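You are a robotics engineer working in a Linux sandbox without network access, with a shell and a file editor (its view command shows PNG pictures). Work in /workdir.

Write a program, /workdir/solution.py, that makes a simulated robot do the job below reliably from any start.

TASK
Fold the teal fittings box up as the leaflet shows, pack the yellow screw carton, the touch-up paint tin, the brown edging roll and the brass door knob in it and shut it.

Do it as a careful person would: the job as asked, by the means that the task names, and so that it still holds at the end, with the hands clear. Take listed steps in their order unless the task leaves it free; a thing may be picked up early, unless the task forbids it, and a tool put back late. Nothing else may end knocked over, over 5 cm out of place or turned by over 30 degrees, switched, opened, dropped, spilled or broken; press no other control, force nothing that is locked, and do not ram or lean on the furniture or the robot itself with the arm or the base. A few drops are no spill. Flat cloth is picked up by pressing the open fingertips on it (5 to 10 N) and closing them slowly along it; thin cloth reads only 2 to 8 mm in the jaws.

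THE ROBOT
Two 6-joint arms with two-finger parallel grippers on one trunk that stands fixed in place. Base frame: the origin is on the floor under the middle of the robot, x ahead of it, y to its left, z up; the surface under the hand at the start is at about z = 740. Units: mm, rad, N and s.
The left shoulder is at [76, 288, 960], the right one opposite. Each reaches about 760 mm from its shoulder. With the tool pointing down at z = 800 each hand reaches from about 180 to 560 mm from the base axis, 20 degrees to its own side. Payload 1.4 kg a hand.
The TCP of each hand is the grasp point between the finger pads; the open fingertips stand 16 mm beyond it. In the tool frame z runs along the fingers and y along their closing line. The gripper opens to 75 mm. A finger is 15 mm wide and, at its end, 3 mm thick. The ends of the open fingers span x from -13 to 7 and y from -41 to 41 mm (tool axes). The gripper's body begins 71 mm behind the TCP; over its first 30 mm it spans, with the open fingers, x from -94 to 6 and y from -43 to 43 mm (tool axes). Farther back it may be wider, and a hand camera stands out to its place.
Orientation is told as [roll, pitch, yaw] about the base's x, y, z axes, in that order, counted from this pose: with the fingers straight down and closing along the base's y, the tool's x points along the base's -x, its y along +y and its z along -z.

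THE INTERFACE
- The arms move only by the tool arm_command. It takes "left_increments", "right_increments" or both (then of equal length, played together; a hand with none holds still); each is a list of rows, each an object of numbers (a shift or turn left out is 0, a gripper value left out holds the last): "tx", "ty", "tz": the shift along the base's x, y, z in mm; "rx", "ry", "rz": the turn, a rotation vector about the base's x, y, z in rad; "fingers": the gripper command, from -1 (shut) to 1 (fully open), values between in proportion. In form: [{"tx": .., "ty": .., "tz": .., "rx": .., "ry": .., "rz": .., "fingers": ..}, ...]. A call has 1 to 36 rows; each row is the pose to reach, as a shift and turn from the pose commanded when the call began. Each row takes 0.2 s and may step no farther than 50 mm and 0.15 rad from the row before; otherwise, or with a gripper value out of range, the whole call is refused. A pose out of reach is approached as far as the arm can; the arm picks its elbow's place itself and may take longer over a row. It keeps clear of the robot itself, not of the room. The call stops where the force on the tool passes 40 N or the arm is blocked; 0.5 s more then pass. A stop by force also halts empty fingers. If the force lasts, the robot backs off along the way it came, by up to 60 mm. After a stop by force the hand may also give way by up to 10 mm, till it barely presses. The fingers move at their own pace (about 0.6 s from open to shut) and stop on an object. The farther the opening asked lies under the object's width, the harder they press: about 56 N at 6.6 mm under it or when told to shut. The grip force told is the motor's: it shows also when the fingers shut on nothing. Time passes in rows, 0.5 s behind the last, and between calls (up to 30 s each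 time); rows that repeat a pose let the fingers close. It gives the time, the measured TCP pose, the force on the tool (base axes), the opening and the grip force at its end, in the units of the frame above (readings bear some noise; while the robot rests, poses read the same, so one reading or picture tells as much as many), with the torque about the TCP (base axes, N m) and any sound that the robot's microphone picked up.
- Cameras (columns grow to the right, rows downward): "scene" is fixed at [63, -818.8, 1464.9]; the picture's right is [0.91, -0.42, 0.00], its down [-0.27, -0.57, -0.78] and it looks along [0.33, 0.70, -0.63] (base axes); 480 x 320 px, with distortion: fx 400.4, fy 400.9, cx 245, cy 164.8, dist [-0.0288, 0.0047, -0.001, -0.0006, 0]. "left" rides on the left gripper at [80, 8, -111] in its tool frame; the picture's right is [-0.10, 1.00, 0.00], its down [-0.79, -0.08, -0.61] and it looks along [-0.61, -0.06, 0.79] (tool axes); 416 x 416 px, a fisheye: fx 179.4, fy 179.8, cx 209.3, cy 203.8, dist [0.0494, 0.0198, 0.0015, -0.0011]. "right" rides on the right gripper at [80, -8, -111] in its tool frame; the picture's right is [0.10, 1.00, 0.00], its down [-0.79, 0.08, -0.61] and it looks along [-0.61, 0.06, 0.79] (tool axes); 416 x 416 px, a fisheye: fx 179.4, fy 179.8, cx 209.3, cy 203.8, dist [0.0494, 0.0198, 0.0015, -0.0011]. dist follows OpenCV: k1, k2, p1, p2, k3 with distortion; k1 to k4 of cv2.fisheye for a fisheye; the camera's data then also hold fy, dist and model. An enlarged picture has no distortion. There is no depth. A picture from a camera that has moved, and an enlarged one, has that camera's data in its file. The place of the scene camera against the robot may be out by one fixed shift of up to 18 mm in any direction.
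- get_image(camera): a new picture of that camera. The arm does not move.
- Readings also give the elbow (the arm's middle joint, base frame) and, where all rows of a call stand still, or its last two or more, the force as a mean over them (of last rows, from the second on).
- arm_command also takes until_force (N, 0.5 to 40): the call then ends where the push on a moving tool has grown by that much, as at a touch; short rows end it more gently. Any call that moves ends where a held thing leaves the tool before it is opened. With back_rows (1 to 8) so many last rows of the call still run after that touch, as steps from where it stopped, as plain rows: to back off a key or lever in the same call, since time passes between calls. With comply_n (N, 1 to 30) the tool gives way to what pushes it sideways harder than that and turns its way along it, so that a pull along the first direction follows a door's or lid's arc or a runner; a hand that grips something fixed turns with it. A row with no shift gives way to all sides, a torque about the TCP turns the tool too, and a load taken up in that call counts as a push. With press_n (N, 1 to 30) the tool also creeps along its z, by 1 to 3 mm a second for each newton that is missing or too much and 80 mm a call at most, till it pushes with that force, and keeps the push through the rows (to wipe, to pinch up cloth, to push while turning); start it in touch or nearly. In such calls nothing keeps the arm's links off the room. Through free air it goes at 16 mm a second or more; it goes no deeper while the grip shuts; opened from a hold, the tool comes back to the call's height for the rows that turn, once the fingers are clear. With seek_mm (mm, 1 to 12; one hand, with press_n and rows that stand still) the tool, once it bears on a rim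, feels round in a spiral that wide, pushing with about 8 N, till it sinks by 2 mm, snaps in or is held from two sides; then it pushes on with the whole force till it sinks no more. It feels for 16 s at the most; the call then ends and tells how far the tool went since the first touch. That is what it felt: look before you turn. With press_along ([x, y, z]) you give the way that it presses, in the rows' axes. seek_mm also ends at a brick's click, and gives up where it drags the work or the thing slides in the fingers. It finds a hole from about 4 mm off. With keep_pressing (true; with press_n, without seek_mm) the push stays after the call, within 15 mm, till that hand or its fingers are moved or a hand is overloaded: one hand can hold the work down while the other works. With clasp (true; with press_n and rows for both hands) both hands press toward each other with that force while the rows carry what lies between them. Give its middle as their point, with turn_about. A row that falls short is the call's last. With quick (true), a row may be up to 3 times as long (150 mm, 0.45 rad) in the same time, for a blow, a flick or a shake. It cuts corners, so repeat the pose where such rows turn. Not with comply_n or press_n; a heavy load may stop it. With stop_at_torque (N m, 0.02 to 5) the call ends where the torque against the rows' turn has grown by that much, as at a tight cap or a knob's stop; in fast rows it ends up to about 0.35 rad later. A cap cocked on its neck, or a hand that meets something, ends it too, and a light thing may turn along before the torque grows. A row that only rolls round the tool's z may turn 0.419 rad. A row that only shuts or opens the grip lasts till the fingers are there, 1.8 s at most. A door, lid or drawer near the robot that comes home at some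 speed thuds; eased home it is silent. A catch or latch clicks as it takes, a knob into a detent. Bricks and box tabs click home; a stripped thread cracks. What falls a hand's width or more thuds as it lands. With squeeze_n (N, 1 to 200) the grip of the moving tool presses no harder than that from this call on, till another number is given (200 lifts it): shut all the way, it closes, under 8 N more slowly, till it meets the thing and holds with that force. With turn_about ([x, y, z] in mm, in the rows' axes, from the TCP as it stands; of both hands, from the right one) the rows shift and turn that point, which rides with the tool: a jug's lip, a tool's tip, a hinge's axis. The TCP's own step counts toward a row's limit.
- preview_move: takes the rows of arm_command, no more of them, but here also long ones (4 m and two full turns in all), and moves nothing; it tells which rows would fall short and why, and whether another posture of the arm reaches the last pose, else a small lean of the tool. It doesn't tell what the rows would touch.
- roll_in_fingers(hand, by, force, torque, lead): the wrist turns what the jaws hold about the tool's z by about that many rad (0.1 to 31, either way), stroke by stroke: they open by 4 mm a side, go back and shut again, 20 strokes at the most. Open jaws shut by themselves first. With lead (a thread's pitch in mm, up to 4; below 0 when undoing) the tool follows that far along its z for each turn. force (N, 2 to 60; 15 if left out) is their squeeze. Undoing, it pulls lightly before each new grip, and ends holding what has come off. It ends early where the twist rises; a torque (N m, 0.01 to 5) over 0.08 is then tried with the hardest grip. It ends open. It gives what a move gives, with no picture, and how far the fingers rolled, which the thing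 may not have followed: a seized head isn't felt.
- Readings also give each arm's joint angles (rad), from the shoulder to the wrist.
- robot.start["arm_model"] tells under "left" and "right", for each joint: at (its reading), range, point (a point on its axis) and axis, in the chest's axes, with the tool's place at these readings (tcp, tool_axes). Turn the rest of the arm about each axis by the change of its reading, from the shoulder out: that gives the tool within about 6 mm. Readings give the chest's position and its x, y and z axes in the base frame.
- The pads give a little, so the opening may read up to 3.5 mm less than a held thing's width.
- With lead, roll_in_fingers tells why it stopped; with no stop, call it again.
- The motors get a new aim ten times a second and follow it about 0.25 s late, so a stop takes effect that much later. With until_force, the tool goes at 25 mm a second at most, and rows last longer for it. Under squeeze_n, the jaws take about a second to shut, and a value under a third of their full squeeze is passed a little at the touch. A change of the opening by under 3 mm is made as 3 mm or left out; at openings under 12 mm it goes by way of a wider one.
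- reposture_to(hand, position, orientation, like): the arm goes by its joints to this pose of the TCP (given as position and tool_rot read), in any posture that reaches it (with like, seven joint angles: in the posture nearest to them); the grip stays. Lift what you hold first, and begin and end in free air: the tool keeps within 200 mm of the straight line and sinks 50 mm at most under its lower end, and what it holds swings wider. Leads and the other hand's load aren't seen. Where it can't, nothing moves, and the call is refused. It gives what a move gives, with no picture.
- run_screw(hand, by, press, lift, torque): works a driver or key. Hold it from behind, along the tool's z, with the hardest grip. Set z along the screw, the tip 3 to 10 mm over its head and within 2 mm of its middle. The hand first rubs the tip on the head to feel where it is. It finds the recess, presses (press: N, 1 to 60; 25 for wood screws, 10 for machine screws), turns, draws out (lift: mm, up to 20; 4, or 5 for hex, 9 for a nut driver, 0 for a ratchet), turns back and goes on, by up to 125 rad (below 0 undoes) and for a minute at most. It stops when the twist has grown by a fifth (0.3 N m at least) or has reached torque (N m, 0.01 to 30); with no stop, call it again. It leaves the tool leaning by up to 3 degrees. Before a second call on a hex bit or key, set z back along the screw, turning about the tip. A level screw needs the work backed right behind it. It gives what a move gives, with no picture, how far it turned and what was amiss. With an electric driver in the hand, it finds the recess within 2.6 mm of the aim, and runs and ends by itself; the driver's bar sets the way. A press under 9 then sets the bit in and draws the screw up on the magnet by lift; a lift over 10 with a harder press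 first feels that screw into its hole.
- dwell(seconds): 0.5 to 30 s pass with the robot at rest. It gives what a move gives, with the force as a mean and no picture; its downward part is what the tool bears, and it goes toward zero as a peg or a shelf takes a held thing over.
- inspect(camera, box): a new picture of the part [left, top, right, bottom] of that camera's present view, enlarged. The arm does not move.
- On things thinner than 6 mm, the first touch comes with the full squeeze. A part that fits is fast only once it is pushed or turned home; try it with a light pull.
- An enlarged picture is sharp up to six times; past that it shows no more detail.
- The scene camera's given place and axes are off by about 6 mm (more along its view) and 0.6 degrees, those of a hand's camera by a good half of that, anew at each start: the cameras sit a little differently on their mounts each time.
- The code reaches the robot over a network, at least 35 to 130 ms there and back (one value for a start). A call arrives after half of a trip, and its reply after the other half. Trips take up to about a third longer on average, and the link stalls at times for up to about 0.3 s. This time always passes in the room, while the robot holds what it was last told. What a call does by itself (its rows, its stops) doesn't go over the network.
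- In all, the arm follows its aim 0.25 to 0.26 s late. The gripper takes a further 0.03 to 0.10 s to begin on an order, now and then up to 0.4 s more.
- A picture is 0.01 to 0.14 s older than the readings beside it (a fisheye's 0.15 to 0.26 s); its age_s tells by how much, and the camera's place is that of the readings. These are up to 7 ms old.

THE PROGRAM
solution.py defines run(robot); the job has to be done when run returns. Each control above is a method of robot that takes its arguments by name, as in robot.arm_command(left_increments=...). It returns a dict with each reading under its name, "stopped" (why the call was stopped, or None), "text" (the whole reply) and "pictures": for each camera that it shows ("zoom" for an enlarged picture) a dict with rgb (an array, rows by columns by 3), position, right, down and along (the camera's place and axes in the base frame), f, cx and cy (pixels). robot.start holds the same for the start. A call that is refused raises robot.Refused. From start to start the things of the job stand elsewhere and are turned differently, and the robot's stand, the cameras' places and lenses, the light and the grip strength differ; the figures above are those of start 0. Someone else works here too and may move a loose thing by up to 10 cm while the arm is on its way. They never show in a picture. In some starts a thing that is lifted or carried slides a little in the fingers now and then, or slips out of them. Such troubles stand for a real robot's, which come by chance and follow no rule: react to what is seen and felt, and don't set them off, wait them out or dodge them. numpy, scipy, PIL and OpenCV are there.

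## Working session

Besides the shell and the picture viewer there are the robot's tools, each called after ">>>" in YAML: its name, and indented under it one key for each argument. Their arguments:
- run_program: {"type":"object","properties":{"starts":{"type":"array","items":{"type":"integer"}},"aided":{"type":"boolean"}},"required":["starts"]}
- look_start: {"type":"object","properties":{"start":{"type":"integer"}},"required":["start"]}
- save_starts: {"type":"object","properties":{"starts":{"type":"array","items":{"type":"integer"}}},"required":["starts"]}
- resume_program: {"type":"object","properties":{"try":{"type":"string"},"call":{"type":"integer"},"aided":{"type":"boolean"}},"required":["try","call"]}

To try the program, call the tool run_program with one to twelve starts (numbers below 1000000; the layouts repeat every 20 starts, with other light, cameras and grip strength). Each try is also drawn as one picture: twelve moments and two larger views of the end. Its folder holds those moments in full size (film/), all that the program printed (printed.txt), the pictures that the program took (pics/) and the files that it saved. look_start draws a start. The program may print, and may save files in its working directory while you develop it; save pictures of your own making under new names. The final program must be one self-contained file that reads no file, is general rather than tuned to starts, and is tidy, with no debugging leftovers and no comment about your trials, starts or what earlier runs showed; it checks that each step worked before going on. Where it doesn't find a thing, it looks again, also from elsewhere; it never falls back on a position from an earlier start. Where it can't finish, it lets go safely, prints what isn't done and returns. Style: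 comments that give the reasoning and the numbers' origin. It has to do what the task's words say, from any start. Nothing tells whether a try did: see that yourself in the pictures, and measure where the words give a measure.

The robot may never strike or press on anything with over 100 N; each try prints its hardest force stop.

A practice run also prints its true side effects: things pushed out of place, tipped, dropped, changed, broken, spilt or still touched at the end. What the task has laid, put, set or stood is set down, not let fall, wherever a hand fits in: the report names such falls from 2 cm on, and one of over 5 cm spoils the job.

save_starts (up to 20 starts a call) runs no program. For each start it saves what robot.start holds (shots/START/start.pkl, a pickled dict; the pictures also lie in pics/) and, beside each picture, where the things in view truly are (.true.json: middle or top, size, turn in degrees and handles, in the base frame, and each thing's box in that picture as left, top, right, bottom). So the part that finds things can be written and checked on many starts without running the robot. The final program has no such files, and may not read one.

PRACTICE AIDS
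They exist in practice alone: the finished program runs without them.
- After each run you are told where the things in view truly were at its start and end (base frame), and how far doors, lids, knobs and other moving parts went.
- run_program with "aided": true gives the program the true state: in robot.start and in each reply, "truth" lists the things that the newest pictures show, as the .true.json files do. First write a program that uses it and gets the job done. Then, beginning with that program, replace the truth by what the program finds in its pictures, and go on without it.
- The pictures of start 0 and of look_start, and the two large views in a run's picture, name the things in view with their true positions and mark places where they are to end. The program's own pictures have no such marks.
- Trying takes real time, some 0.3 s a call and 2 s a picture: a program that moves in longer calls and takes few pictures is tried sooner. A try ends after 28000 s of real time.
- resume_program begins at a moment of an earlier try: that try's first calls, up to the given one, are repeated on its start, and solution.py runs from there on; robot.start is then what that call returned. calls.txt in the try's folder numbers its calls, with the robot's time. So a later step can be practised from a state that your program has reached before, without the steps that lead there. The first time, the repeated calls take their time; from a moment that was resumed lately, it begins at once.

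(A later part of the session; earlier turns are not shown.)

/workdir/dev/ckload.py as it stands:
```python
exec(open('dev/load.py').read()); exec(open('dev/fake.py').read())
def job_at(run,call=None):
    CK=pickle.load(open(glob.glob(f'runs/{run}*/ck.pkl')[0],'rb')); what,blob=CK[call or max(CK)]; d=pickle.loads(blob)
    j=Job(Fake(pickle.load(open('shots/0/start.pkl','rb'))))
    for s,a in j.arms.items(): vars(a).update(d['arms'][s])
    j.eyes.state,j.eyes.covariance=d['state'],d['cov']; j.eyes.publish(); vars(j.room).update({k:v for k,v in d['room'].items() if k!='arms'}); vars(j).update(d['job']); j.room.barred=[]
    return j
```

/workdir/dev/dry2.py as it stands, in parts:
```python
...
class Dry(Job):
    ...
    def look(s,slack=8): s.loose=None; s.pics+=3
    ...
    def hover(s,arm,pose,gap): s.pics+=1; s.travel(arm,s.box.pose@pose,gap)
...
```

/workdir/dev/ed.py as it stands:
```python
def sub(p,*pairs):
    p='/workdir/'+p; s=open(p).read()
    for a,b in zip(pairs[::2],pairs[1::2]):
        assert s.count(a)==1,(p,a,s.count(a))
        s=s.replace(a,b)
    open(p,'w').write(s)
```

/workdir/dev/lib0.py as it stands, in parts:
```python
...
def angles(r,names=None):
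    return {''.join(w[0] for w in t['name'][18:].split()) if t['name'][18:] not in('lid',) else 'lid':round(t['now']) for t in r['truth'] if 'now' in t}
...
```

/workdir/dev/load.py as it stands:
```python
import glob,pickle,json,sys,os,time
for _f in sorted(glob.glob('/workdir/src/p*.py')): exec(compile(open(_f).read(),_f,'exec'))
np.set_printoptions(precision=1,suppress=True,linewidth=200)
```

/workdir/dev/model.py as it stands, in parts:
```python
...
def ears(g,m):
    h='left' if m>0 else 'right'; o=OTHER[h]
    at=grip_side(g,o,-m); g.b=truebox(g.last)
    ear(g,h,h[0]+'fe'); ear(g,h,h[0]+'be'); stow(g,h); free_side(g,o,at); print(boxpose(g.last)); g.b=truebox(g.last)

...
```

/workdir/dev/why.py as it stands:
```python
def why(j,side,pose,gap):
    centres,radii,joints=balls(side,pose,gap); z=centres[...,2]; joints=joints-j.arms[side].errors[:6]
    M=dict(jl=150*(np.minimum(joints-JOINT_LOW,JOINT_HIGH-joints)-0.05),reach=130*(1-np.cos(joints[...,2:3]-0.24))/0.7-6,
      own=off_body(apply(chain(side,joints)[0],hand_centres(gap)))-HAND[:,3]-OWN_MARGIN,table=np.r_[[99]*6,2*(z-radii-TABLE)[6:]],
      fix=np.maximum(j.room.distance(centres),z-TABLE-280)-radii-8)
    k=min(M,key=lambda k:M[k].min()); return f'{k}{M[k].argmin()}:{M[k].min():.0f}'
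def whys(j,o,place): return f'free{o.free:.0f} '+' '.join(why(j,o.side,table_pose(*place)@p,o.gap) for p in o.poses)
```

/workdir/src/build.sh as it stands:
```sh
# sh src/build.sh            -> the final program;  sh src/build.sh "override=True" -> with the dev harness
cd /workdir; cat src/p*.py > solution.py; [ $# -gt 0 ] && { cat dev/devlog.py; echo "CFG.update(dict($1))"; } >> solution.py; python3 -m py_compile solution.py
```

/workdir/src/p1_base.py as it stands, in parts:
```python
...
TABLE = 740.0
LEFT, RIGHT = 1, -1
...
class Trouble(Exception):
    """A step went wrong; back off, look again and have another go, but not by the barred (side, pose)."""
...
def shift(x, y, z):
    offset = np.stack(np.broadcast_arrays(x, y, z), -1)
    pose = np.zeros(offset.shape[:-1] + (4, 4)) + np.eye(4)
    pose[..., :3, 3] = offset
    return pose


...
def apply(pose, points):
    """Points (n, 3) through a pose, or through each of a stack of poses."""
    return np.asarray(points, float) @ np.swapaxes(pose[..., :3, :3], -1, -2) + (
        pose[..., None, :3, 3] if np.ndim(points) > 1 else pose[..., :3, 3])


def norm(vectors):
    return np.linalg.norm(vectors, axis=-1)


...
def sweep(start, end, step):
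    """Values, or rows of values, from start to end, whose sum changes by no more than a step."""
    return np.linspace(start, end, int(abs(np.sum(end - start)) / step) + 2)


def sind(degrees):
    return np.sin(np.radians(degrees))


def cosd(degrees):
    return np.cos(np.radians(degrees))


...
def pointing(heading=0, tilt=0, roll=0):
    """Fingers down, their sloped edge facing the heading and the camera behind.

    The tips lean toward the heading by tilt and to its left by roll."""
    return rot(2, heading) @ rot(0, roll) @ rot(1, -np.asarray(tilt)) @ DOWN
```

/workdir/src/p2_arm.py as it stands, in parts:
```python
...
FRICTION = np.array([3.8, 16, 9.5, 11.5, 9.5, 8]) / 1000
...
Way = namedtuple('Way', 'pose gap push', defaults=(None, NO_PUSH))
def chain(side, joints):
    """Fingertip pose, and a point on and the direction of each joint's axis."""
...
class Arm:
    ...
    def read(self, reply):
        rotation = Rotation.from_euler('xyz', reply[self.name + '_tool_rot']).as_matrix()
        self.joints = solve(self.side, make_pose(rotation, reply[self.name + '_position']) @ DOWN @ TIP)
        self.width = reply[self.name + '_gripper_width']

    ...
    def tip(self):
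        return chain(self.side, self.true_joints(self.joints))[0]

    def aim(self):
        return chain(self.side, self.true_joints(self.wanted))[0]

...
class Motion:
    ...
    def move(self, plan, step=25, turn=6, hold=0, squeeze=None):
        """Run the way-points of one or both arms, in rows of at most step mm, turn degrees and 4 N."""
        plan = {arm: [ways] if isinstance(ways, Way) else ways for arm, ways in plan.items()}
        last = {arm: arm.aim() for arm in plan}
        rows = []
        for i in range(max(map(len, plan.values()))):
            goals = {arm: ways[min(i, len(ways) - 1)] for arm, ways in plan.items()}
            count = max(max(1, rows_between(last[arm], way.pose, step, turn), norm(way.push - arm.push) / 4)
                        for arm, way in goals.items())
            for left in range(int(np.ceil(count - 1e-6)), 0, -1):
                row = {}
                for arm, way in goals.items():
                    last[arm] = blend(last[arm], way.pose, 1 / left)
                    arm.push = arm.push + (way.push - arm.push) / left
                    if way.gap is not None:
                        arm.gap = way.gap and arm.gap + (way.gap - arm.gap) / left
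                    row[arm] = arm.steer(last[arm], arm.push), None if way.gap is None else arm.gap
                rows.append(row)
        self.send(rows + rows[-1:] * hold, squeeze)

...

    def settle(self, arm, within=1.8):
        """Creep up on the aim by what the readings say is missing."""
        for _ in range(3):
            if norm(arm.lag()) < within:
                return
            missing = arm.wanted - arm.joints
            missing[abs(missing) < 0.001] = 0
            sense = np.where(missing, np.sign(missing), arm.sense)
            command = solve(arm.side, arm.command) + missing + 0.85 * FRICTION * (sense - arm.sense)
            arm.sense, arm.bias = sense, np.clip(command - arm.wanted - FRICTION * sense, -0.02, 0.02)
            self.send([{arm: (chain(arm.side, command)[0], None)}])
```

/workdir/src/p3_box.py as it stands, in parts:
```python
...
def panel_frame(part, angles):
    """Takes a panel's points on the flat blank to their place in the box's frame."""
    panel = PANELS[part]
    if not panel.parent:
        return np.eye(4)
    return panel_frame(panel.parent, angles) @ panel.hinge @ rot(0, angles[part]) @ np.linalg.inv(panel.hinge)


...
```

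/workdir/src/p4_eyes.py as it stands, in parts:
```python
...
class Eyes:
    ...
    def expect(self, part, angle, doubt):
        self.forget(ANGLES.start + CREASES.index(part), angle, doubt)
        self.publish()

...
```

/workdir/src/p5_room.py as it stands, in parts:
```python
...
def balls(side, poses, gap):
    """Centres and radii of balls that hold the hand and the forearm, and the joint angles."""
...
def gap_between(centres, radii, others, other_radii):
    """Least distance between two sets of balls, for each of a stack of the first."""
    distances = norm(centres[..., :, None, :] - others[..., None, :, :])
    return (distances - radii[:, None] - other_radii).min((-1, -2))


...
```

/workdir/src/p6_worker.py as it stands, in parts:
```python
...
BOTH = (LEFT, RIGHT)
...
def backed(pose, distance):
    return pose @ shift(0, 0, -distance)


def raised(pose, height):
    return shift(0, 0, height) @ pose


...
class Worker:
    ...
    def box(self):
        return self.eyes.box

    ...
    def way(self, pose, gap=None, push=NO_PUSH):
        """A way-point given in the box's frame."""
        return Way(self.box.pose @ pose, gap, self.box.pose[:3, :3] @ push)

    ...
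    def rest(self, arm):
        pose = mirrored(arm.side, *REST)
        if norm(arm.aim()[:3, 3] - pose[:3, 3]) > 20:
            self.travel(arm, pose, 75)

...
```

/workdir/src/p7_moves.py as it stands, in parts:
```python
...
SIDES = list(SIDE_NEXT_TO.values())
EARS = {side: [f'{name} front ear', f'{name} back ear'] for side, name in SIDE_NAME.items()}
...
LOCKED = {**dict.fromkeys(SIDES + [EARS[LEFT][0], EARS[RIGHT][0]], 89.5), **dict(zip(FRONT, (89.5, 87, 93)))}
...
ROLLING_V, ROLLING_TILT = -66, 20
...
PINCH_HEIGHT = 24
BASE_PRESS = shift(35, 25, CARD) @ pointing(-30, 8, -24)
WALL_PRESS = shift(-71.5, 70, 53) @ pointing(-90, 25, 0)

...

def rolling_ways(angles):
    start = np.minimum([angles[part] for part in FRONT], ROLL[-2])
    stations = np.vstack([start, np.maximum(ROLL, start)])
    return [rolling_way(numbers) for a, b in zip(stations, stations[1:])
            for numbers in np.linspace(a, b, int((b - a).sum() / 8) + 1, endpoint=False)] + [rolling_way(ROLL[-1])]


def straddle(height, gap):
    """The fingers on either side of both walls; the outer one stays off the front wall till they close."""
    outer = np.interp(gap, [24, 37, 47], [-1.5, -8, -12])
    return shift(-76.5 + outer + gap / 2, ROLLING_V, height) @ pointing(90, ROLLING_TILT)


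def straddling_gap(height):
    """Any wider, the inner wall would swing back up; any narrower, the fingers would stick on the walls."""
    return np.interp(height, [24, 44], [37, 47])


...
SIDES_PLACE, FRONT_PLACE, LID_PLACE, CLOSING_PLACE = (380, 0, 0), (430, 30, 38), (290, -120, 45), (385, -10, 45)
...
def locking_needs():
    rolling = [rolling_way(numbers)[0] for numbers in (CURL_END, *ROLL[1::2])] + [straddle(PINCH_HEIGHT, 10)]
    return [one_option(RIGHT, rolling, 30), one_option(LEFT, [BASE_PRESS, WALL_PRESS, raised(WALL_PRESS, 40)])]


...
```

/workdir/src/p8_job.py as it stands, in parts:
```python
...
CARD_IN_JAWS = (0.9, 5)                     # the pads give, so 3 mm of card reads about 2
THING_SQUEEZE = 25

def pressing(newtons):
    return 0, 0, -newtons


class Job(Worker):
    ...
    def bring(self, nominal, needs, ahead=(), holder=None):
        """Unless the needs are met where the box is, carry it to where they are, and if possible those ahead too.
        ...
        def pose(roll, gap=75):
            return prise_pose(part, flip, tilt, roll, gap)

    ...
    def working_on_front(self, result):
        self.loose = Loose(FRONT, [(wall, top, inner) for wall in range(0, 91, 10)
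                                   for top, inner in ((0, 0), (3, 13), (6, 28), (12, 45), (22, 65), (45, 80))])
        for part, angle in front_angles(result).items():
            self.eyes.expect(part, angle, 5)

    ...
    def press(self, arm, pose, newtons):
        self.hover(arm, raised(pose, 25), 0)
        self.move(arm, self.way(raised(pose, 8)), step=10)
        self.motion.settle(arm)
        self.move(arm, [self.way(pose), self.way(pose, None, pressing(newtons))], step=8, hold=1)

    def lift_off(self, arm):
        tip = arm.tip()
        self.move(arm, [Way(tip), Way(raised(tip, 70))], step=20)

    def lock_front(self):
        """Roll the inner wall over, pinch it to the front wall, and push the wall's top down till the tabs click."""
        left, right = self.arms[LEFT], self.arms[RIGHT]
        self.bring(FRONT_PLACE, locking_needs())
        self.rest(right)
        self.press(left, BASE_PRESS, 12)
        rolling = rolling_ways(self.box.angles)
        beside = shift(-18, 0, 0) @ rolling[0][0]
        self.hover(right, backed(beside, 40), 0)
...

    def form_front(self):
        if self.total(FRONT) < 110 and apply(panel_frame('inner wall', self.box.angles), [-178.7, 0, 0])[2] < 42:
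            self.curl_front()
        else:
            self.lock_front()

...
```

View /tmp/a.png

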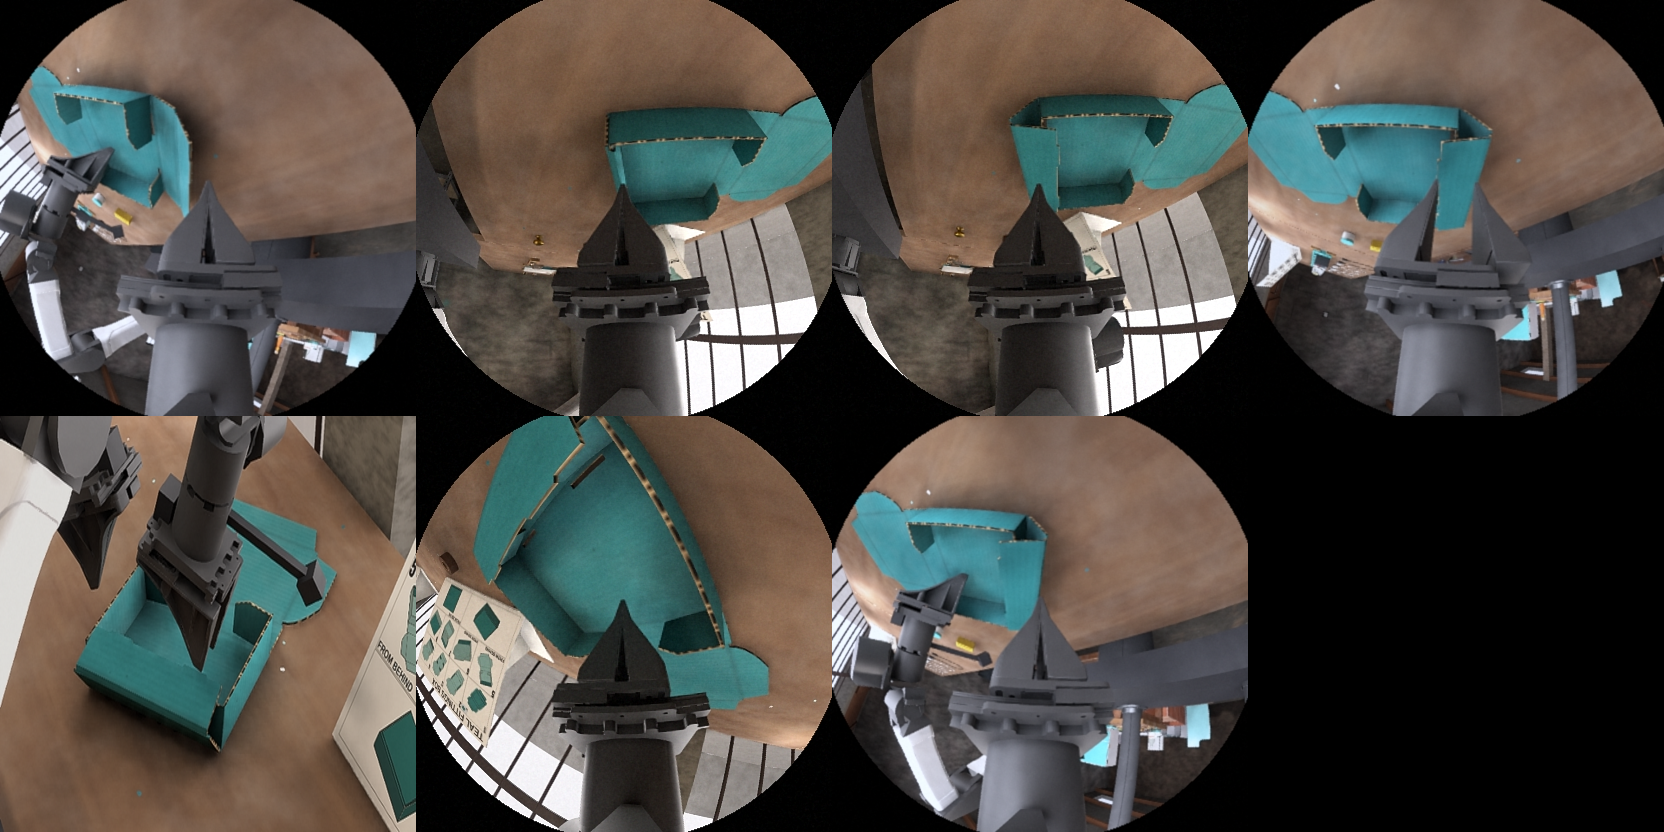

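```bash
cd /workdir && python - <<'E'
exec(open('dev/ed.py').read())
sub('src/p7_moves.py',"WALL_PRESS = shift(-71.5, 70, 53) @ pointing(-90, 25, 0)",
"WALL_PRESS = shift(-71, 68, 54) @ pointing(-10, -2, -14)     # the tips' long side lies across the wall",
"def straddle(height, gap):",
'''def hooking_way(angle):
    """Once the inner wall is bent right over, the outer finger swings the front wall up by its top corner."""
    hand = pointing(90, ROLLING_TILT, -np.interp(angle, [65, 90], [30, 8]))
    corner = apply(panel_frame('front wall', {'front wall': angle}), [-124.6, ROLLING_V, 0])
    return shift(*corner + 10 * hand[:3, 2] - 20 * hand[:3, 1]) @ hand, 40, 3.5 * np.array([sind(angle), 0, cosd(angle)])


def straddle(height, gap):''',
"def rolling_ways(angles):\n","def rolling_ways(angles):\n    if angles['wall top'] + angles['inner wall'] > 85:\n        return [hooking_way(angle) for angle in sweep(angles['front wall'], 90, 8)]\n")
s=open('src/p8_job.py').read()
a=s.index("    def lock_front(self):"); b=s.index("    def form_front")
s=s[:a]+'''    def roll_front(self, arm):
        """Roll the inner wall over and pinch it to the front wall; returns the pose of the pinch."""
        rolling = rolling_ways(self.box.angles)
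        beside = shift(-18, 0, 0) @ rolling[0][0]
        self.hover(arm, backed(beside, 40), rolling[0][1])
        self.move(arm, self.way(beside), step=15)
        self.working_on_front((50, 12, 45))
        self.move(arm, [self.way(*way) for way in rolling], step=10)
        # The arm is soft, so the opening goes by the height that the fingers have truly got down to.
        for newtons in np.arange(6, 21, 1.5):
            height = min(arm.tip()[2, 3] - TABLE, 56)
            if height < PINCH_HEIGHT + 4:
                break
            gap = straddling_gap(height - 6)
            self.move(arm, self.way(straddle(height - 6, gap), gap, pressing(newtons)), step=6)
        self.move(arm, [self.way(straddle(height, gap), gap, (3, 0, -5)) for gap in (30, 24, 19, 15)])
        pinch = straddle(height, 10)
        self.move(arm, self.way(pinch, 0), hold=4, squeeze=PINCH_SQUEEZE)
        if not 7 < arm.width < 18:
            raise Trouble(f'the fingers read {arm.width:.1f} mm, not the double wall')
        self.working_on_front((90, 55, 122))
        for part in SIDES + [ears[0] for ears in EARS.values()]:
            self.eyes.expect(part, 89, 2)

    def lock_front(self):
        """While one hand pinches the double wall, the other pushes its top down till the tabs click into their slots."""
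        left, right = self.arms[LEFT], self.arms[RIGHT]
        self.bring(FRONT_PLACE, locking_needs())
        self.rest(right)
        self.press(left, BASE_PRESS, 12)
        self.roll_front(right)
        clicks, pinch = self.motion.clicks, right.aim()
        for aside in (0, 3, -3):
            self.lift_off(left)
            self.move(right, Way(pinch, 0), hold=2, squeeze=PINCH_SQUEEZE)
            self.press(left, shift(aside, 0, 0) @ WALL_PRESS, 24)
            # The pinch's friction holds the wall up; let go at once, the tabs would swing past their slots.
            for squeeze in (10, 7, 4):
                if self.motion.clicks == clicks:
                    self.move(right, Way(pinch, 0), hold=2, squeeze=squeeze)
            if self.motion.clicks > clicks:
                break
        self.move(right, [Way(pinch, 30), Way(pinch), Way(raised(pinch, 70))], squeeze=200)
        self.lift_off(left)
        self.locked = self.motion.clicks > clicks
        if self.locked:
            self.loose = None
            for part, angle in LOCKED.items():
                self.eyes.expect(part, angle, 1)
        self.look()

'''+s[b:]
s=s.replace("THING_SQUEEZE = 25","THING_SQUEEZE, PINCH_SQUEEZE = 25, 14").replace('pinch it to the front wall; returns the pose of the pinch."""','pinch it to the front wall."""')
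s=s.replace("""        pinch = straddle(height, 10)
        self.move(arm, self.way(pinch, 0), hold=4""","""        self.move(arm, self.way(straddle(height, 10), 0), hold=4""")
s=s.replace("((0, 0), (3, 13), (6, 28), (12, 45), (22, 65), (45, 80))","((0, 0), (8, 12), (12, 28), (18, 45), (25, 65), (45, 72))")
open('src/p8_job.py','w').write(s)
E
sh src/build.sh "override=True,resume=('048',495),stop='raising the back',troubles=1,verbose=True"
cat > dev/v7.py <<'E'
exec(open('dev/ckload.py').read()); exec(open('dev/why.py').read())
j=job_at('048',495); print(j.box.angles)
for w in rolling_ways(j.box.angles): print(w[0][:3,3].round(),apply(w[0],[[0,20,0],[0,-20,0]]).round().tolist(),why(j,-1,j.box.pose@w[0],40))
print(why(j,1,j.box.pose@WALL_PRESS,0),gap_between(*balls(1,j.box.pose@WALL_PRESS,0)[:2],*balls(-1,j.box.pose@straddle(20,10),10)[:2]))
E
python dev/v7.py
```

```text
{'front wall': np.float64(51.170924337262), 'wall top': np.float64(35.14821672680617), 'inner wall': np.float64(78.20741727425224), 'back wall': np.float64(1.8870959543807977), 'lid': np.float64(-2.115014567034205), 'flap': np.float64(-1.1301459923916815), 'left side': np.float64(85.90593211904114), 'left front ear': np.float64(89.91009479394006), 'left back ear': np.float64(86.6691563203089), 'left wing': np.float64(-0.07021772732623702), 'right side': np.float64(86.32947677215779), 'right front ear': np.float64(85.10306947638395), 'right back ear': np.float64(86.83697327417303), 'right wing': np.float64(-1.5565471651477651)}
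[-86. -63.  40.] [[-103.0, -63.0, 30.0], [-68.0, -63.0, 50.0]] jl5:35
[-81. -63.  44.] [[-98.0, -63.0, 34.0], [-63.0, -63.0, 54.0]] jl5:35
[-75. -63.  46.] [[-92.0, -63.0, 37.0], [-57.0, -63.0, 56.0]] jl5:36
[-69. -63.  46.] [[-87.0, -63.0, 39.0], [-50.0, -63.0, 53.0]] jl5:36
[-63. -63.  45.] [[-82.0, -63.0, 40.0], [-43.0, -63.0, 50.0]] jl5:37
[-57. -63.  43.] [[-77.0, -63.0, 40.0], [-37.0, -63.0, 46.0]] jl5:39
own18:93 39.237676081952216
```

```bash
cd /workdir && python - <<'E'
exec(open('dev/ed.py').read())
sub('src/p8_job.py',"        beside = shift(-18, 0, 0) @ rolling[0][0]\n        self.hover(arm, backed(beside, 40), rolling[0][1])",
"        first, gap, _ = rolling[0]\n        beside = shift(-7 if gap else -18, 0, 3) @ first\n        self.hover(arm, backed(beside, 40), gap)")
E
sh src/build.sh "override=True,resume=('048',495),stop='raising the back',troubles=1,verbose=True"
```

```text
(no output)
```

>>> resume_program:
  try: "048_start0"
  call: 495
  aided: true

```text
start 0: the program ran to its end; ended at 1101 s after 85 calls; force stops 1, the hardest at 40 N; side effects: none; picture: runs/049_start0/film.png
truly, at the start (base frame, mm): teal fittings box middle [331.0, -7.0, 741.0], turned -71.0 degrees; yellow screw carton middle [284.0, 270.0, 752.0], turned -108.0 degrees; teal fittings box inside top [332.0, -6.0, 743.0], turned -71.0 degrees; touch-up paint tin middle [196.0, 156.0, 755.0], turned -155.0 degrees; brown edging roll middle [515.0, -183.0, 751.0], turned -89.0 degrees; brass door knob middle [278.0, -347.0, 753.0], turned 77.0 degrees; teal fittings box left side middle [292.0, 108.0, 741.0], turned to 0.0 degrees (shut 90.0, open 0.0); teal fittings box left back ear middle [387.0, 140.0, 741.0], turned to 0.0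 degrees (shut 90.0, open 0.0); teal fittings box back wall middle [426.0, 26.0, 741.0], turned to -0.0 degrees (shut 90.0, open 0.0); teal fittings box left front ear middle [195.0, 75.0, 741.0], turned to -0.0 degrees (shut 90.0, open 0.0); teal fittings box right front ear middle [272.0, -153.0, 741.0], turned to -0.0 degrees (shut 90.0, open 0.0); teal fittings box front wall middle [235.0, -39.0, 741.0], turned to -0.0 degrees (shut 90.0, open 0.0); teal fittings box right side middle [369.0, -121.0, 741.0], turned to 0.0 degrees (shut 90.0, open 0.0); teal fittings box wall top middle [209.0, -47.0, 741.0], turned to -0.0 degrees (shut 90.0, open 0.0); teal fittings box left lid wing middle [484.0, 162.0, 741.0], turned to 0.0 degrees (shut 90.0, open 0.0); teal fittings box lid middle [517.0, 56.0, 741.0], turned to 0.0 degrees (shut 90.0, open 0.0)
truly, at the end (base frame, mm): teal fittings box middle [247.0, -121.0, 742.0], turned -53.0 degrees; yellow screw carton middle [338.0, 396.0, 752.0], turned -161.0 degrees; teal fittings box inside top [248.0, -120.0, 743.0], turned -53.0 degrees; brown edging roll middle [506.0, -402.0, 751.0], turned -101.0 degrees; brass door knob middle [332.0, -401.0, 753.0], turned 58.0 degrees; teal fittings box left lid wing middle [341.0, 86.0, 748.0], turned to 20.5 degrees (shut 90.0, open 0.0); teal fittings box lid middle [404.0, -3.0, 741.0], turned to 0.1 degrees (shut 90.0, open 0.0); teal fittings box left back ear middle [265.0, -20.0, 766.0], turned to 86.3 degrees (shut 90.0, open 0.0); teal fittings box lid flap middle [477.0, 51.0, 742.0], turned to 0.3 degrees (shut 90.0, open 0.0); teal fittings box back wall middle [327.0, -60.0, 742.0], turned to -0.2 degrees (shut 90.0, open 0.0); teal fittings box left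 side middle [189.0, -43.0, 766.0], turned to 89.0 degrees (shut 90.0, open 0.0); teal fittings box right back ear middle [348.0, -131.0, 765.0], turned to 86.3 degrees (shut 90.0, open 0.0); teal fittings box right lid wing middle [472.0, -90.0, 742.0], turned to 0.8 degrees (shut 90.0, open 0.0); teal fittings box right side middle [304.0, -198.0, 766.0], turned to 91.0 degrees (shut 90.0, open 0.0); teal fittings box wall top middle [188.0, -165.0, 790.0], turned to 84.6 degrees (shut 90.0, open 0.0); teal fittings box front wall middle [185.0, -167.0, 766.0], turned to 89.4 degrees (shut 90.0, open 0.0)
truly, parts that move: teal fittings box left side turns from 90 (shut) to 0 (open) degrees: 0 at the start, 0 to 89.7 on the way, 89 at the end; teal fittings box left back ear turns from 90 (shut) to 0 (open) degrees: 0 at the start, 0 to 86.5 on the way, 86.3 at the end; teal fittings box back wall turns from 90 (shut) to 0 (open) degrees: -0 at the start, -0.9 to 0.2 on the way, -0.2 at the end; teal fittings box left front ear turns from 90 (shut) to 0 (open) degrees: -0 at the start, -0 to 104 on the way, 89.7 at the end; teal fittings box right front ear turns from 90 (shut) to 0 (open) degrees: -0 at the start, -0 to 95.8 on the way, 89.6 at the end; teal fittings box front wall turns from 90 (shut) to 0 (open) degrees: -0 at the start, -0 to 91.4 on the way, 89.4 at the end; teal fittings box right side turns from 90 (shut) to 0 (open) degrees: 0 at the start, 0 to 91 on the way, 91 at the end; teal fittings box wall top turns from 90 (shut) to 0 (open) degrees: -0 at the start, -0 to 84.7 on the way, 84.6 at the end
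498 see hover<press<lock_front OK 147,2 at 462,32,38 by -1,1,-0 err 7,5,1 wt 34/43.7* iw 79/69.3*
514 see hover<press<lock_front OK 70,1 at 462,31,38 by -1,-0,0 err 7,4,1 wt 55/65.8*
525 see hover<press<lock_front OK 101,0 at 462,30,39 by -0,-0,0 err 7,4,2 iw 121/110.9*
542 !! lock_front<form_front<stepped ['heard: click, click']
580 !! prise<raise_panel<stepped ['stopped in row 1 (left hand): the force on the tool passed its limit a']
580 TROUBLE folding the left wing in stopped in row 1 (left hand): the force on the tool passed its limit at 40 N (the readings are from after the stop); the commanded pose is now the measured one
halted
calls 580 real 209 sim 1100.7 {'arm_c': '68,175', 'get_i': '14,19', 'inspe': '3,2'} truth fw89.4 wt84.7 iw94.4 bw-0.2 lid0.1 flap0.3 ls89.0 lfe89.7 lbe86.3 lw20.5 rs91.0 rfe89.6 rbe86.3 rw0.8
```

```bash
cd /workdir && cut -c1-180 runs/049_start0/full.txt | awk '$1>=504' | grep -v " l 3[456],2[456],3 " | sed 's/<form_front//; s/<stepped//; s/<raise_panel//'
```

```text
504 see hover<roll_front<lock_front OK 240,1 at 463,31,38 by 1,-1,0 err 8,4,1
505 roll_front<lock_front r -92,-63,43 lag 0,-1,2 F -6,-0,2 w39.4 
506 roll_front<lock_front r -57,-63,43 lag -3,-1,3 F -11,1,1 w39.8 fw85.8 wt43.0 iw69.7
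507 roll_front<lock_front r -65,-65,40 lag -1,-0,-11 F -4,2,1 w45.9 fw86.0 wt49.3 iw88.6
508 roll_front<lock_front r -66,-66,23 lag -2,-1,-16 F 2,1,4 w37.0 fw87.9 wt57.6 iw97.3
509 roll_front<lock_front r -70,-66,7 lag 2,-1,-0 F 4,0,2 w15.4 fw89.5 wt63.8 iw108.3
510 roll_front<lock_front r -73,-66,7 lag 2,-1,0 F 5,-1,-1 w9.0 fw90.2 wt65.4 iw114.4
511 lift_off<lock_front l 35,29,71 lag 2,-1,-0 F -1,1,-3 w0.0 fw90.2 wt65.7 iw114.1
512 lock_front r -73,-66,7 lag 2,-1,0 F 5,-1,-1 w9.0 fw90.2 wt65.8 iw114.1
513 travel<travel<hover l -71,68,79 lag -0,1,-1 F 3,-4,-1 w0.0 fw90.2 wt65.8 iw114.0
514 see hover<press<lock_front OK 70,1 at 462,31,38 by -1,-0,0 err 7,4,1 wt 55/65.8*
515 press<lock_front l -71,68,62 lag -1,1,-2 F 1,0,2 w0.0 fw90.2 wt65.8 iw114.0
516 settle<press<lock_front l -71,68,61 lag 1,2,-3 F 0,1,-1 w0.0 fw90.2 wt65.8 iw114.0
517 settle<press<lock_front l -71,68,61 lag -0,-1,0 F 1,-1,-3 w0.0 fw90.2 wt65.8 iw114.0
518 press<lock_front l -71,68,54 lag -2,5,-5 F 0,0,25 w0.0 fw90.1 wt68.3 iw111.7
519 lock_front l -71,68,54 lag -1,5,-5 F -1,2,26 w0.0 fw90.0 wt69.2 iw110.9
519 lock_front r -72,-66,7 lag 1,-2,-0 F 6,-1,-1 w8.5 fw90.0 wt69.2 iw110.9
520 lock_front l -71,68,54 lag -2,5,-5 F -0,2,25 w0.0 fw90.0 wt69.2 iw110.8
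520 lock_front r -72,-66,7 lag 1,-2,-0 F 5,-1,-0 w8.5 fw90.0 wt69.2 iw110.8
521 lock_front l -71,68,54 lag -2,5,-5 F -1,2,26 w0.0 fw90.0 wt69.3 iw110.8
521 lock_front r -72,-66,7 lag 1,-2,-0 F 4,-1,-2 w8.5 fw90.0 wt69.3 iw110.8
522 lift_off<lock_front l -73,73,119 lag -1,-0,2 F 1,-0,-2 w0.0 fw90.0 wt69.2 iw110.9
523 lock_front r -72,-67,7 lag 1,-2,0 F 3,-1,-1 w8.5 fw90.0 wt69.2 iw110.9
524 travel<travel<hover l -68,68,79 lag -2,2,-2 F 0,1,2 w0.0 fw90.0 wt69.2 iw110.9
525 see hover<press<lock_front OK 101,0 at 462,30,39 by -0,-0,0 err 7,4,2 iw 121/110.9*
526 press<lock_front l -67,68,62 lag -3,2,-1 F -0,-0,3 w0.0 fw90.0 wt69.2 iw110.9
527 settle<press<lock_front l -69,68,62 lag -0,1,-1 F -3,6,1 w0.0 fw90.0 wt69.2 iw110.9
528 press<lock_front l -68,68,54 lag -1,5,-6 F -1,1,26 w0.0 fw90.0 wt69.3 iw110.8
529 lock_front l -68,68,54 lag -1,5,-6 F 0,1,26 w0.0 fw90.0 wt69.4 iw110.7
529 lock_front r -72,-66,7 lag 0,-1,0 F 6,-1,-1 w8.5 fw90.0 wt69.4 iw110.7
530 lock_front l -68,68,54 lag -2,5,-6 F -0,0,26 w0.0 fw90.0 wt69.5 iw110.6
530 lock_front r -72,-67,7 lag -0,-1,-0 F -1,1,-2 w8.5 fw90.0 wt69.5 iw110.6
531 lock_front l -68,68,54 lag -2,5,-6 F -2,0,26 w0.0 fw90.0 wt69.5 iw110.6
531 lock_front r -72,-66,7 lag 0,-2,-0 F 1,-1,-1 w8.5 fw90.0 wt69.5 iw110.6
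532 lift_off<lock_front l -70,73,118 lag 1,-1,1 F 1,-2,-3 w0.0 fw90.0 wt69.5 iw110.6
533 lock_front r -72,-66,7 lag -2,-0,-0 F 2,-1,-2 w8.5 fw90.0 wt69.5 iw110.6
534 travel<travel<hover l -74,68,79 lag -1,1,-2 F 1,-2,1 w0.0 fw90.0 wt69.5 iw110.6
535 see hover<press<lock_front OK 69,2 at 460,30,38 by -2,-0,-0 err 8,4,1
536 press<lock_front l -74,68,62 lag -2,1,-2 F 1,0,2 w0.0 fw90.0 wt69.5 iw110.7
537 settle<press<lock_front l -75,67,62 lag -1,1,-1 F -1,4,1 w0.0 fw90.0 wt69.4 iw110.7
538 press<lock_front l -74,68,54 lag -1,5,-5 F -1,1,24 w0.0 fw90.0 wt69.5 iw110.6
539 lock_front l -74,68,54 lag -1,5,-5 F -1,1,25 w0.0 fw90.0 wt69.7 iw110.4
539 lock_front r -70,-67,7 lag -2,-0,-0 F 5,-2,-2 w8.5 fw90.0 wt69.7 iw110.4
540 lock_front l -74,68,54 lag -1,5,-5 F -1,1,25 w0.0 fw90.0 wt69.8 iw110.3
540 lock_front r -70,-67,7 lag -2,-0,-0 F 2,-1,-2 w8.5 fw90.0 wt69.8 iw110.3
541 lock_front l -74,68,54 lag -1,5,-5 F -1,2,25 w0.0 fw90.0 wt69.9 iw110.3
541 lock_front r -70,-67,7 lag -2,-0,-0 F 2,-2,-2 w8.5 fw90.0 wt69.9 iw110.3
542 lock_front l -74,68,54 lag 0,5,-6 F -0,0,25 w0.0 fw89.9 wt84.7 iw94.4
542 lock_front r -70,-67,77 lag -2,-0,-2 F -3,1,-2 w29.5 fw89.9 wt84.7 iw94.4
542 !! lock_front ['heard: click, click']
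542 ['heard: click, click']
543 lift_off<lock_front l -74,73,118 lag 2,0,0 F -0,-0,-2 w0.0 fw89.4 wt84.7 iw94.4
546 see look<lock_front OK 458,1 at 460,29,38 by -0,-1,0 err 8,3,1
546 -- folding the left wing in 1038.3
547 travel<travel<rest l 131,407,120 lag 3,0,-3 F -2,-0,0 w74.7 
548 travel<travel<hover r -9,-97,64 lag -0,2,2 F 2,-0,2 w39.6 
549 see hover<take_hold<bring OK 203,0 at 459,30,38 by -1,1,-0 err 7,4,1
550 take_hold<bring r 0,-97,27 lag -1,0,2 F -10,1,1 w39.6 
551 grip_card<take_hold<bring r 0,-97,27 lag 3,0,2 F -0,1,1 w2.1 
552 bring r -250,-91,27 lag 1,2,1 F 6,-2,-2 w2.1 
555 see look<bring OK 469,19 at 259,-121,38 by -1,-1,1 err 11,1,1
556 let_go<travel<rest r -13,-97,85 lag -0,1,2 F -2,2,-2 w75.0 
557 travel<travel<rest r -150,-275,120 lag -2,3,1 F -1,4,1 w75.0 
558 travel<travel<hover l 205,101,48 lag -2,0,-0 F -1,-1,2 w74.7 
559 see hover<prise OK 102,0 at 260,-123,38 by 1,-2,-0 err 12,-1,1
560 prise l 205,101,15 lag -2,0,-1 F -1,-0,1 w74.7 
561 settle<prise l 204,101,14 lag 0,2,-2 F 0,-5,-2 w74.7 
562 settle<prise l 205,102,14 lag -1,-1,1 F 1,-1,-2 w74.7 
563 settle<prise l 204,101,14 lag 2,-0,0 F -0,-4,-1 w74.7 
564 prise l 205,101,3 lag -0,-0,1 F -0,-1,18 w74.5 lw0.9
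565 prise l 206,98,3 lag -2,3,-0 F -1,5,21 w67.6 lw1.1
566 prise l 205,96,14 lag -2,-6,-2 F 1,-0,17 w42.9 lw6.0
567 prise l 205,101,64 lag 1,-0,0 F 1,-5,-1 w75.0 lw6.0
570 see look OK 358,3 at 257,-120,38 by -3,3,0 err 10,0,1 lw 6/6.0
570 -- folding the left wing in 1086.3
571 travel<travel<hover l 205,101,48 lag 0,1,-2 F -1,-2,0 w75.0 
572 see hover<prise OK 98,0 at 259,-121,38 by 2,-1,0 err 12,-1,1
573 prise l 205,102,15 lag -2,3,-3 F 0,4,2 w75.0 
574 settle<prise l 205,101,15 lag 1,-1,1 F -1,0,2 w75.0 
575 settle<prise l 206,102,14 lag -0,-2,0 F 2,-6,-2 w75.0 
576 prise l 205,101,3 lag -1,1,1 F -1,2,18 w74.8 lw6.0
577 prise l 205,98,3 lag -2,2,0 F 0,5,23 w66.1 lw6.0
578 prise l 205,96,11 lag -1,2,1 F 1,4,20 w62.1 lw30.5
579 prise l 205,92,16 lag -2,5,1 F 2,2,19 w49.6 lw45.4
580 prise l 205,101,64 lag -2,3,-42 F 0,-1,1 w46.6 lw20.5
580 prise r -152,-274,121 lag -2,1,1 F -0,1,0 w75.0 lw20.5
580 !! prise ['stopped in row 1 (left hand): the force on the tool passed its limit a']
580 ['stopped in row 1 (left hand): the force on the tool passed its limit at 40 N (the readings are from after the stop); the commanded pose is now the measured one']
580 TROUBLE folding the left wing in stopped in row 1 (left hand): the force on the tool passed its limit at 40 N (the readings are from after the stop); the commanded pose is now 
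```

```bash
cd /workdir && python - <<'E'
exec(open('dev/ed.py').read())
sub('src/p2_arm.py',"                        arm.gap = way.gap and arm.gap + (way.gap - arm.gap) / left",
"                        gap = arm.gap or arm.width\n                        arm.gap = way.gap and gap + (way.gap - gap) / left")
s=open('src/p8_job.py').read()
a=s.index("        clicks, pinch = self.motion.clicks"); b=s.index("        self.locked = self.motion.clicks")
s=s[:a]+'''        clicks, pinch = self.motion.clicks, right.aim()
        # The pinch's friction holds the wall up, so it drops as the fingers open.  Should the tabs
        # swing past their slots, the wall's top has at least been bent further for the next time.
        for aside in (0, 0, 3, -3):
            self.move(right, Way(pinch, 0), hold=3, squeeze=PINCH_SQUEEZE)
            self.lift_off(left)
            self.press(left, shift(aside, 0, 0) @ WALL_PRESS, 24)
            self.move(right, Way(pinch, 15), hold=2)
            if self.motion.clicks > clicks:
                break
        self.move(right, [Way(pinch, 30), Way(pinch), Way(raised(pinch, 70))], squeeze=200)
        self.lift_off(left)
'''+s[b:]
s=s.replace("np.arange(6, 21, 1.5):","np.arange(3, 21, 2):").replace("THING_SQUEEZE, PINCH_SQUEEZE = 25, 14","THING_SQUEEZE, PINCH_SQUEEZE = 25, 18")
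open('src/p8_job.py','w').write(s)
E
cat > dev/v8.py <<'E'
exec(open('dev/load.py').read())
JL=[x for r in('042','043','044','048','049') for x in pickle.load(open(glob.glob(f'runs/{r}_*/jl.pkl')[0],'rb'))]
for kind in('travel','prise','settle'):
  for side in BOTH:
    X=[x for x in JL if x[2]==side and x[1].startswith(kind) and norm(x[8])<.1 and abs(x[4]-x[5]).max()<.05]
    if len(X)<5: continue
    R=np.array([x[4]-x[5] for x in X])*1000; S=np.array([x[7] for x in X]); mv=np.array([x[4]-x[3] for x in X])
    out=[]
    for k in range(6):
        A=np.c_[np.ones(len(X)),S[:,k]]; c=np.linalg.lstsq(A,R[:,k],rcond=None)[0]; out.append('%.1f%+.1fs(%.1f)'%(*c,(R[:,k]-A@c).std()))
    lag=np.array([chain(side,x[4])[0][:3,3]-chain(side,x[5])[0][:3,3] for x in X])
    print(kind,side,len(X),*out,'lag',lag.mean(0).round(1),lag.std(0).round(1))
E
python dev/v8.py
```

```text
Traceback (most recent call last):
  File "/workdir/dev/v8.py", line 2, in <module>
    JL=[x for r in('042','043','044','048','049') for x in pickle.load(open(glob.glob(f'runs/{r}_*/jl.pkl')[0],'rb'))]
                                                                            ~~~~~~~~~~~~~~~~~~~~~~~~~~~~~~~^^^
IndexError: list index out of range
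```

```bash
cd /workdir && sed -i "s/for r in('042','043','044','048','049') for x in pickle.load(open(glob.glob(f'runs\/{r}_\*\/jl.pkl')\[0\],'rb'))/for r in glob.glob('runs\/*\/jl.pkl') for x in pickle.load(open(r,'rb'))/" dev/v8.py && python dev/v8.py; sh src/build.sh "override=True,resume=('049',570),stop=None,troubles=1,verbose=True"
```

```text
travel 1 65 -0.8-1.4s(3.7) 1.0-1.4s(8.2) 5.1-3.2s(11.3) -9.4-4.2s(10.6) 3.0-1.4s(7.3) 5.0-1.9s(8.1) lag [ 0.2  0.8 -1.3] [2.3 2.3 2. ]
travel -1 61 -0.7+1.6s(4.9) -9.9+5.9s(8.7) 15.0-1.1s(12.7) -13.3-0.3s(14.7) 0.4+1.3s(7.7) -1.8+0.8s(4.3) lag [-1.5  0.2 -1. ] [1.3 1.3 2. ]
settle 1 42 0.1+1.0s(1.6) 1.4+0.9s(2.8) 0.4+3.0s(5.7) -0.6+4.2s(4.9) 0.2+1.3s(2.3) 0.2+2.2s(2.0) lag [ 0.1  0.1 -0.4] [1.4 1.2 1.4]
```

```bash
cd /workdir && python - <<'E'
exec(open('dev/ed.py').read())
sub('src/p2_arm.py',"def settle(self, arm, within=1.8):","def settle(self, arm, within=2.2):","        for _ in range(3):\n            if norm(arm.lag())","        for _ in range(2):\n            if norm(arm.lag())",
"+ missing + 0.85 * FRICTION * (sense - arm.sense)","+ 0.8 * (missing + FRICTION * (sense - arm.sense))")
E
sh src/build.sh "override=True,resume=('049',570),stop=None,troubles=1,verbose=True"
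```

```text
(no output)
```

>>> resume_program:
  try: "049_start0"
  call: 570
  aided: true

```text
start 0: the program ran to its end; ended at 1514 s after 243 calls; force stops 0; side effects: spares lid is still touched; picture: runs/050_start0/film.png
truly, at the start (base frame, mm): teal fittings box middle [331.0, -7.0, 741.0], turned -71.0 degrees; yellow screw carton middle [284.0, 270.0, 752.0], turned -108.0 degrees; teal fittings box inside top [332.0, -6.0, 743.0], turned -71.0 degrees; touch-up paint tin middle [196.0, 156.0, 755.0], turned -155.0 degrees; brown edging roll middle [515.0, -183.0, 751.0], turned -89.0 degrees; brass door knob middle [278.0, -347.0, 753.0], turned 77.0 degrees; teal fittings box left side middle [292.0, 108.0, 741.0], turned to 0.0 degrees (shut 90.0, open 0.0); teal fittings box left back ear middle [387.0, 140.0, 741.0], turned to 0.0 degrees (shut 90.0, open 0.0); teal fittings box back wall middle [426.0, 26.0, 741.0], turned to -0.0 degrees (shut 90.0, open 0.0); teal fittings box left front ear middle [195.0, 75.0, 741.0], turned to -0.0 degrees (shut 90.0, open 0.0); teal fittings box right front ear middle [272.0, -153.0, 741.0], turned to -0.0 degrees (shut 90.0, open 0.0); teal fittings box front wall middle [235.0, -39.0, 741.0], turned to -0.0 degrees (shut 90.0, open 0.0); teal fittings box right side middle [369.0, -121.0, 741.0], turned to 0.0 degrees (shut 90.0, open 0.0); teal fittings box wall top middle [209.0, -47.0, 741.0], turned to -0.0 degrees (shut 90.0, open 0.0); teal fittings box left lid wing middle [484.0, 162.0, 741.0], turned to 0.0 degrees (shut 90.0, open 0.0); teal fittings box lid middle [517.0, 56.0, 741.0], turned to 0.0 degrees (shut 90.0, open 0.0)
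truly, at the end (base frame, mm): teal fittings box middle [332.0, -79.0, 741.0], turned -28.0 degrees; yellow screw carton middle [313.0, -29.0, 755.0], turned 152.0 degrees; teal fittings box inside top [333.0, -78.0, 743.0], turned -28.0 degrees; touch-up paint tin middle [288.0, -84.0, 758.0], turned -164.0 degrees; brown edging roll middle [389.0, -65.0, 754.0], turned -40.0 degrees; brass door knob middle [357.0, -122.0, 756.0], turned 81.0 degrees; teal fittings box lid middle [359.0, -30.0, 858.0], turned to 15.7 degrees (shut 90.0, open 0.0); teal fittings box back wall middle [368.0, -12.0, 766.0], turned to 90.5 degrees (shut 90.0, open 0.0); teal fittings box right side middle [417.0, -125.0, 766.0], turned to 91.2 degrees (shut 90.0, open 0.0); teal fittings box left back ear middle [305.0, 18.0, 766.0], turned to 90.1 degrees (shut 90.0, open 0.0); teal fittings box left lid wing middle [268.0, -2.0, 856.0], turned to 84.7 degrees (shut 90.0, open 0.0); teal fittings box wall top middle [298.0, -144.0, 790.0], turned to 84.3 degrees (shut 90.0, open 0.0); teal fittings box right lid wing middle [432.0, -90.0, 856.0], turned to 87.2 degrees (shut 90.0, open 0.0); teal fittings box inner wall middle [299.0, -141.0, 767.0], turned to 94.8 degrees (shut 90.0, open 0.0); teal fittings box front wall middle [296.0, -147.0, 766.0], turned to 89.4 degrees (shut 90.0, open 0.0); teal fittings box right back ear middle [428.0, -48.0, 765.0], turned to 90.0 degrees (shut 90.0, open 0.0)
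truly, parts that move: teal fittings box left side turns from 90 (shut) to 0 (open) degrees: 0 at the start, 0 to 89 on the way, 88.9 at the end; teal fittings box left back ear turns from 90 (shut) to 0 (open) degrees: 0 at the start, 0 to 90.1 on the way, 90.1 at the end; teal fittings box back wall turns from 90 (shut) to 0 (open) degrees: -0 at the start, -0.9 to 90.5 on the way, 90.5 at the end; teal fittings box left front ear turns from 90 (shut) to 0 (open) degrees: -0 at the start, -0 to 89.8 on the way, 89.6 at the end; teal fittings box right front ear turns from 90 (shut) to 0 (open) degrees: -0 at the start, -0 to 90.4 on the way, 89.6 at the end; teal fittings box front wall turns from 90 (shut) to 0 (open) degrees: -0 at the start, -0 to 90.2 on the way, 89.4 at the end; teal fittings box right side turns from 90 (shut) to 0 (open) degrees: 0 at the start, 0 to 91.2 on the way, 91.2 at the end; teal fittings box wall top turns from 90 (shut) to 0 (open) degrees: -0 at the start, -0 to 84.7 on the way, 84.3 at the end
668 see look<raise_panel<stepped OK 453,6 at 263,5,38 by 4,3,0 err 9,0,1 wt 73/84.5* rw 89/87.4
692 see look<raise_panel<stepped OK 422,0 at 261,3,38 by -4,-4,0 err 9,1,1 iw 85/94.7* flap 17/18.8
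705 see look<raise_panel<stepped OK 476,0 at 264,0,38 by 3,-2,-0 err 9,1,1 flap 54/45.9*
745 see look<bring<pack OK 523,25 at 383,-11,45 by -2,-1,0 err 9,2,1 wt 74/84.3*
808 see hover<shut<stepped NO 67,94 at 381,-11,53 by -1,-2,8 err 39,42,-1 lid 51/16.5*
813 TROUBLE shutting the lid the flap is caught on the wall
halted
calls 813 real 706 sim 1513.5 {'arm_c': '168,523', 'get_i': '57,73', 'inspe': '14,10', 'dwell': '4,71'} truth fw89.4 wt84.3 iw94.8 bw90.5 lid15.6 flap86.3 ls88.9 lfe89.7 lbe90.1 lw84.7 rs91.2 rfe89.6 rbe90.0 rw87.2
```

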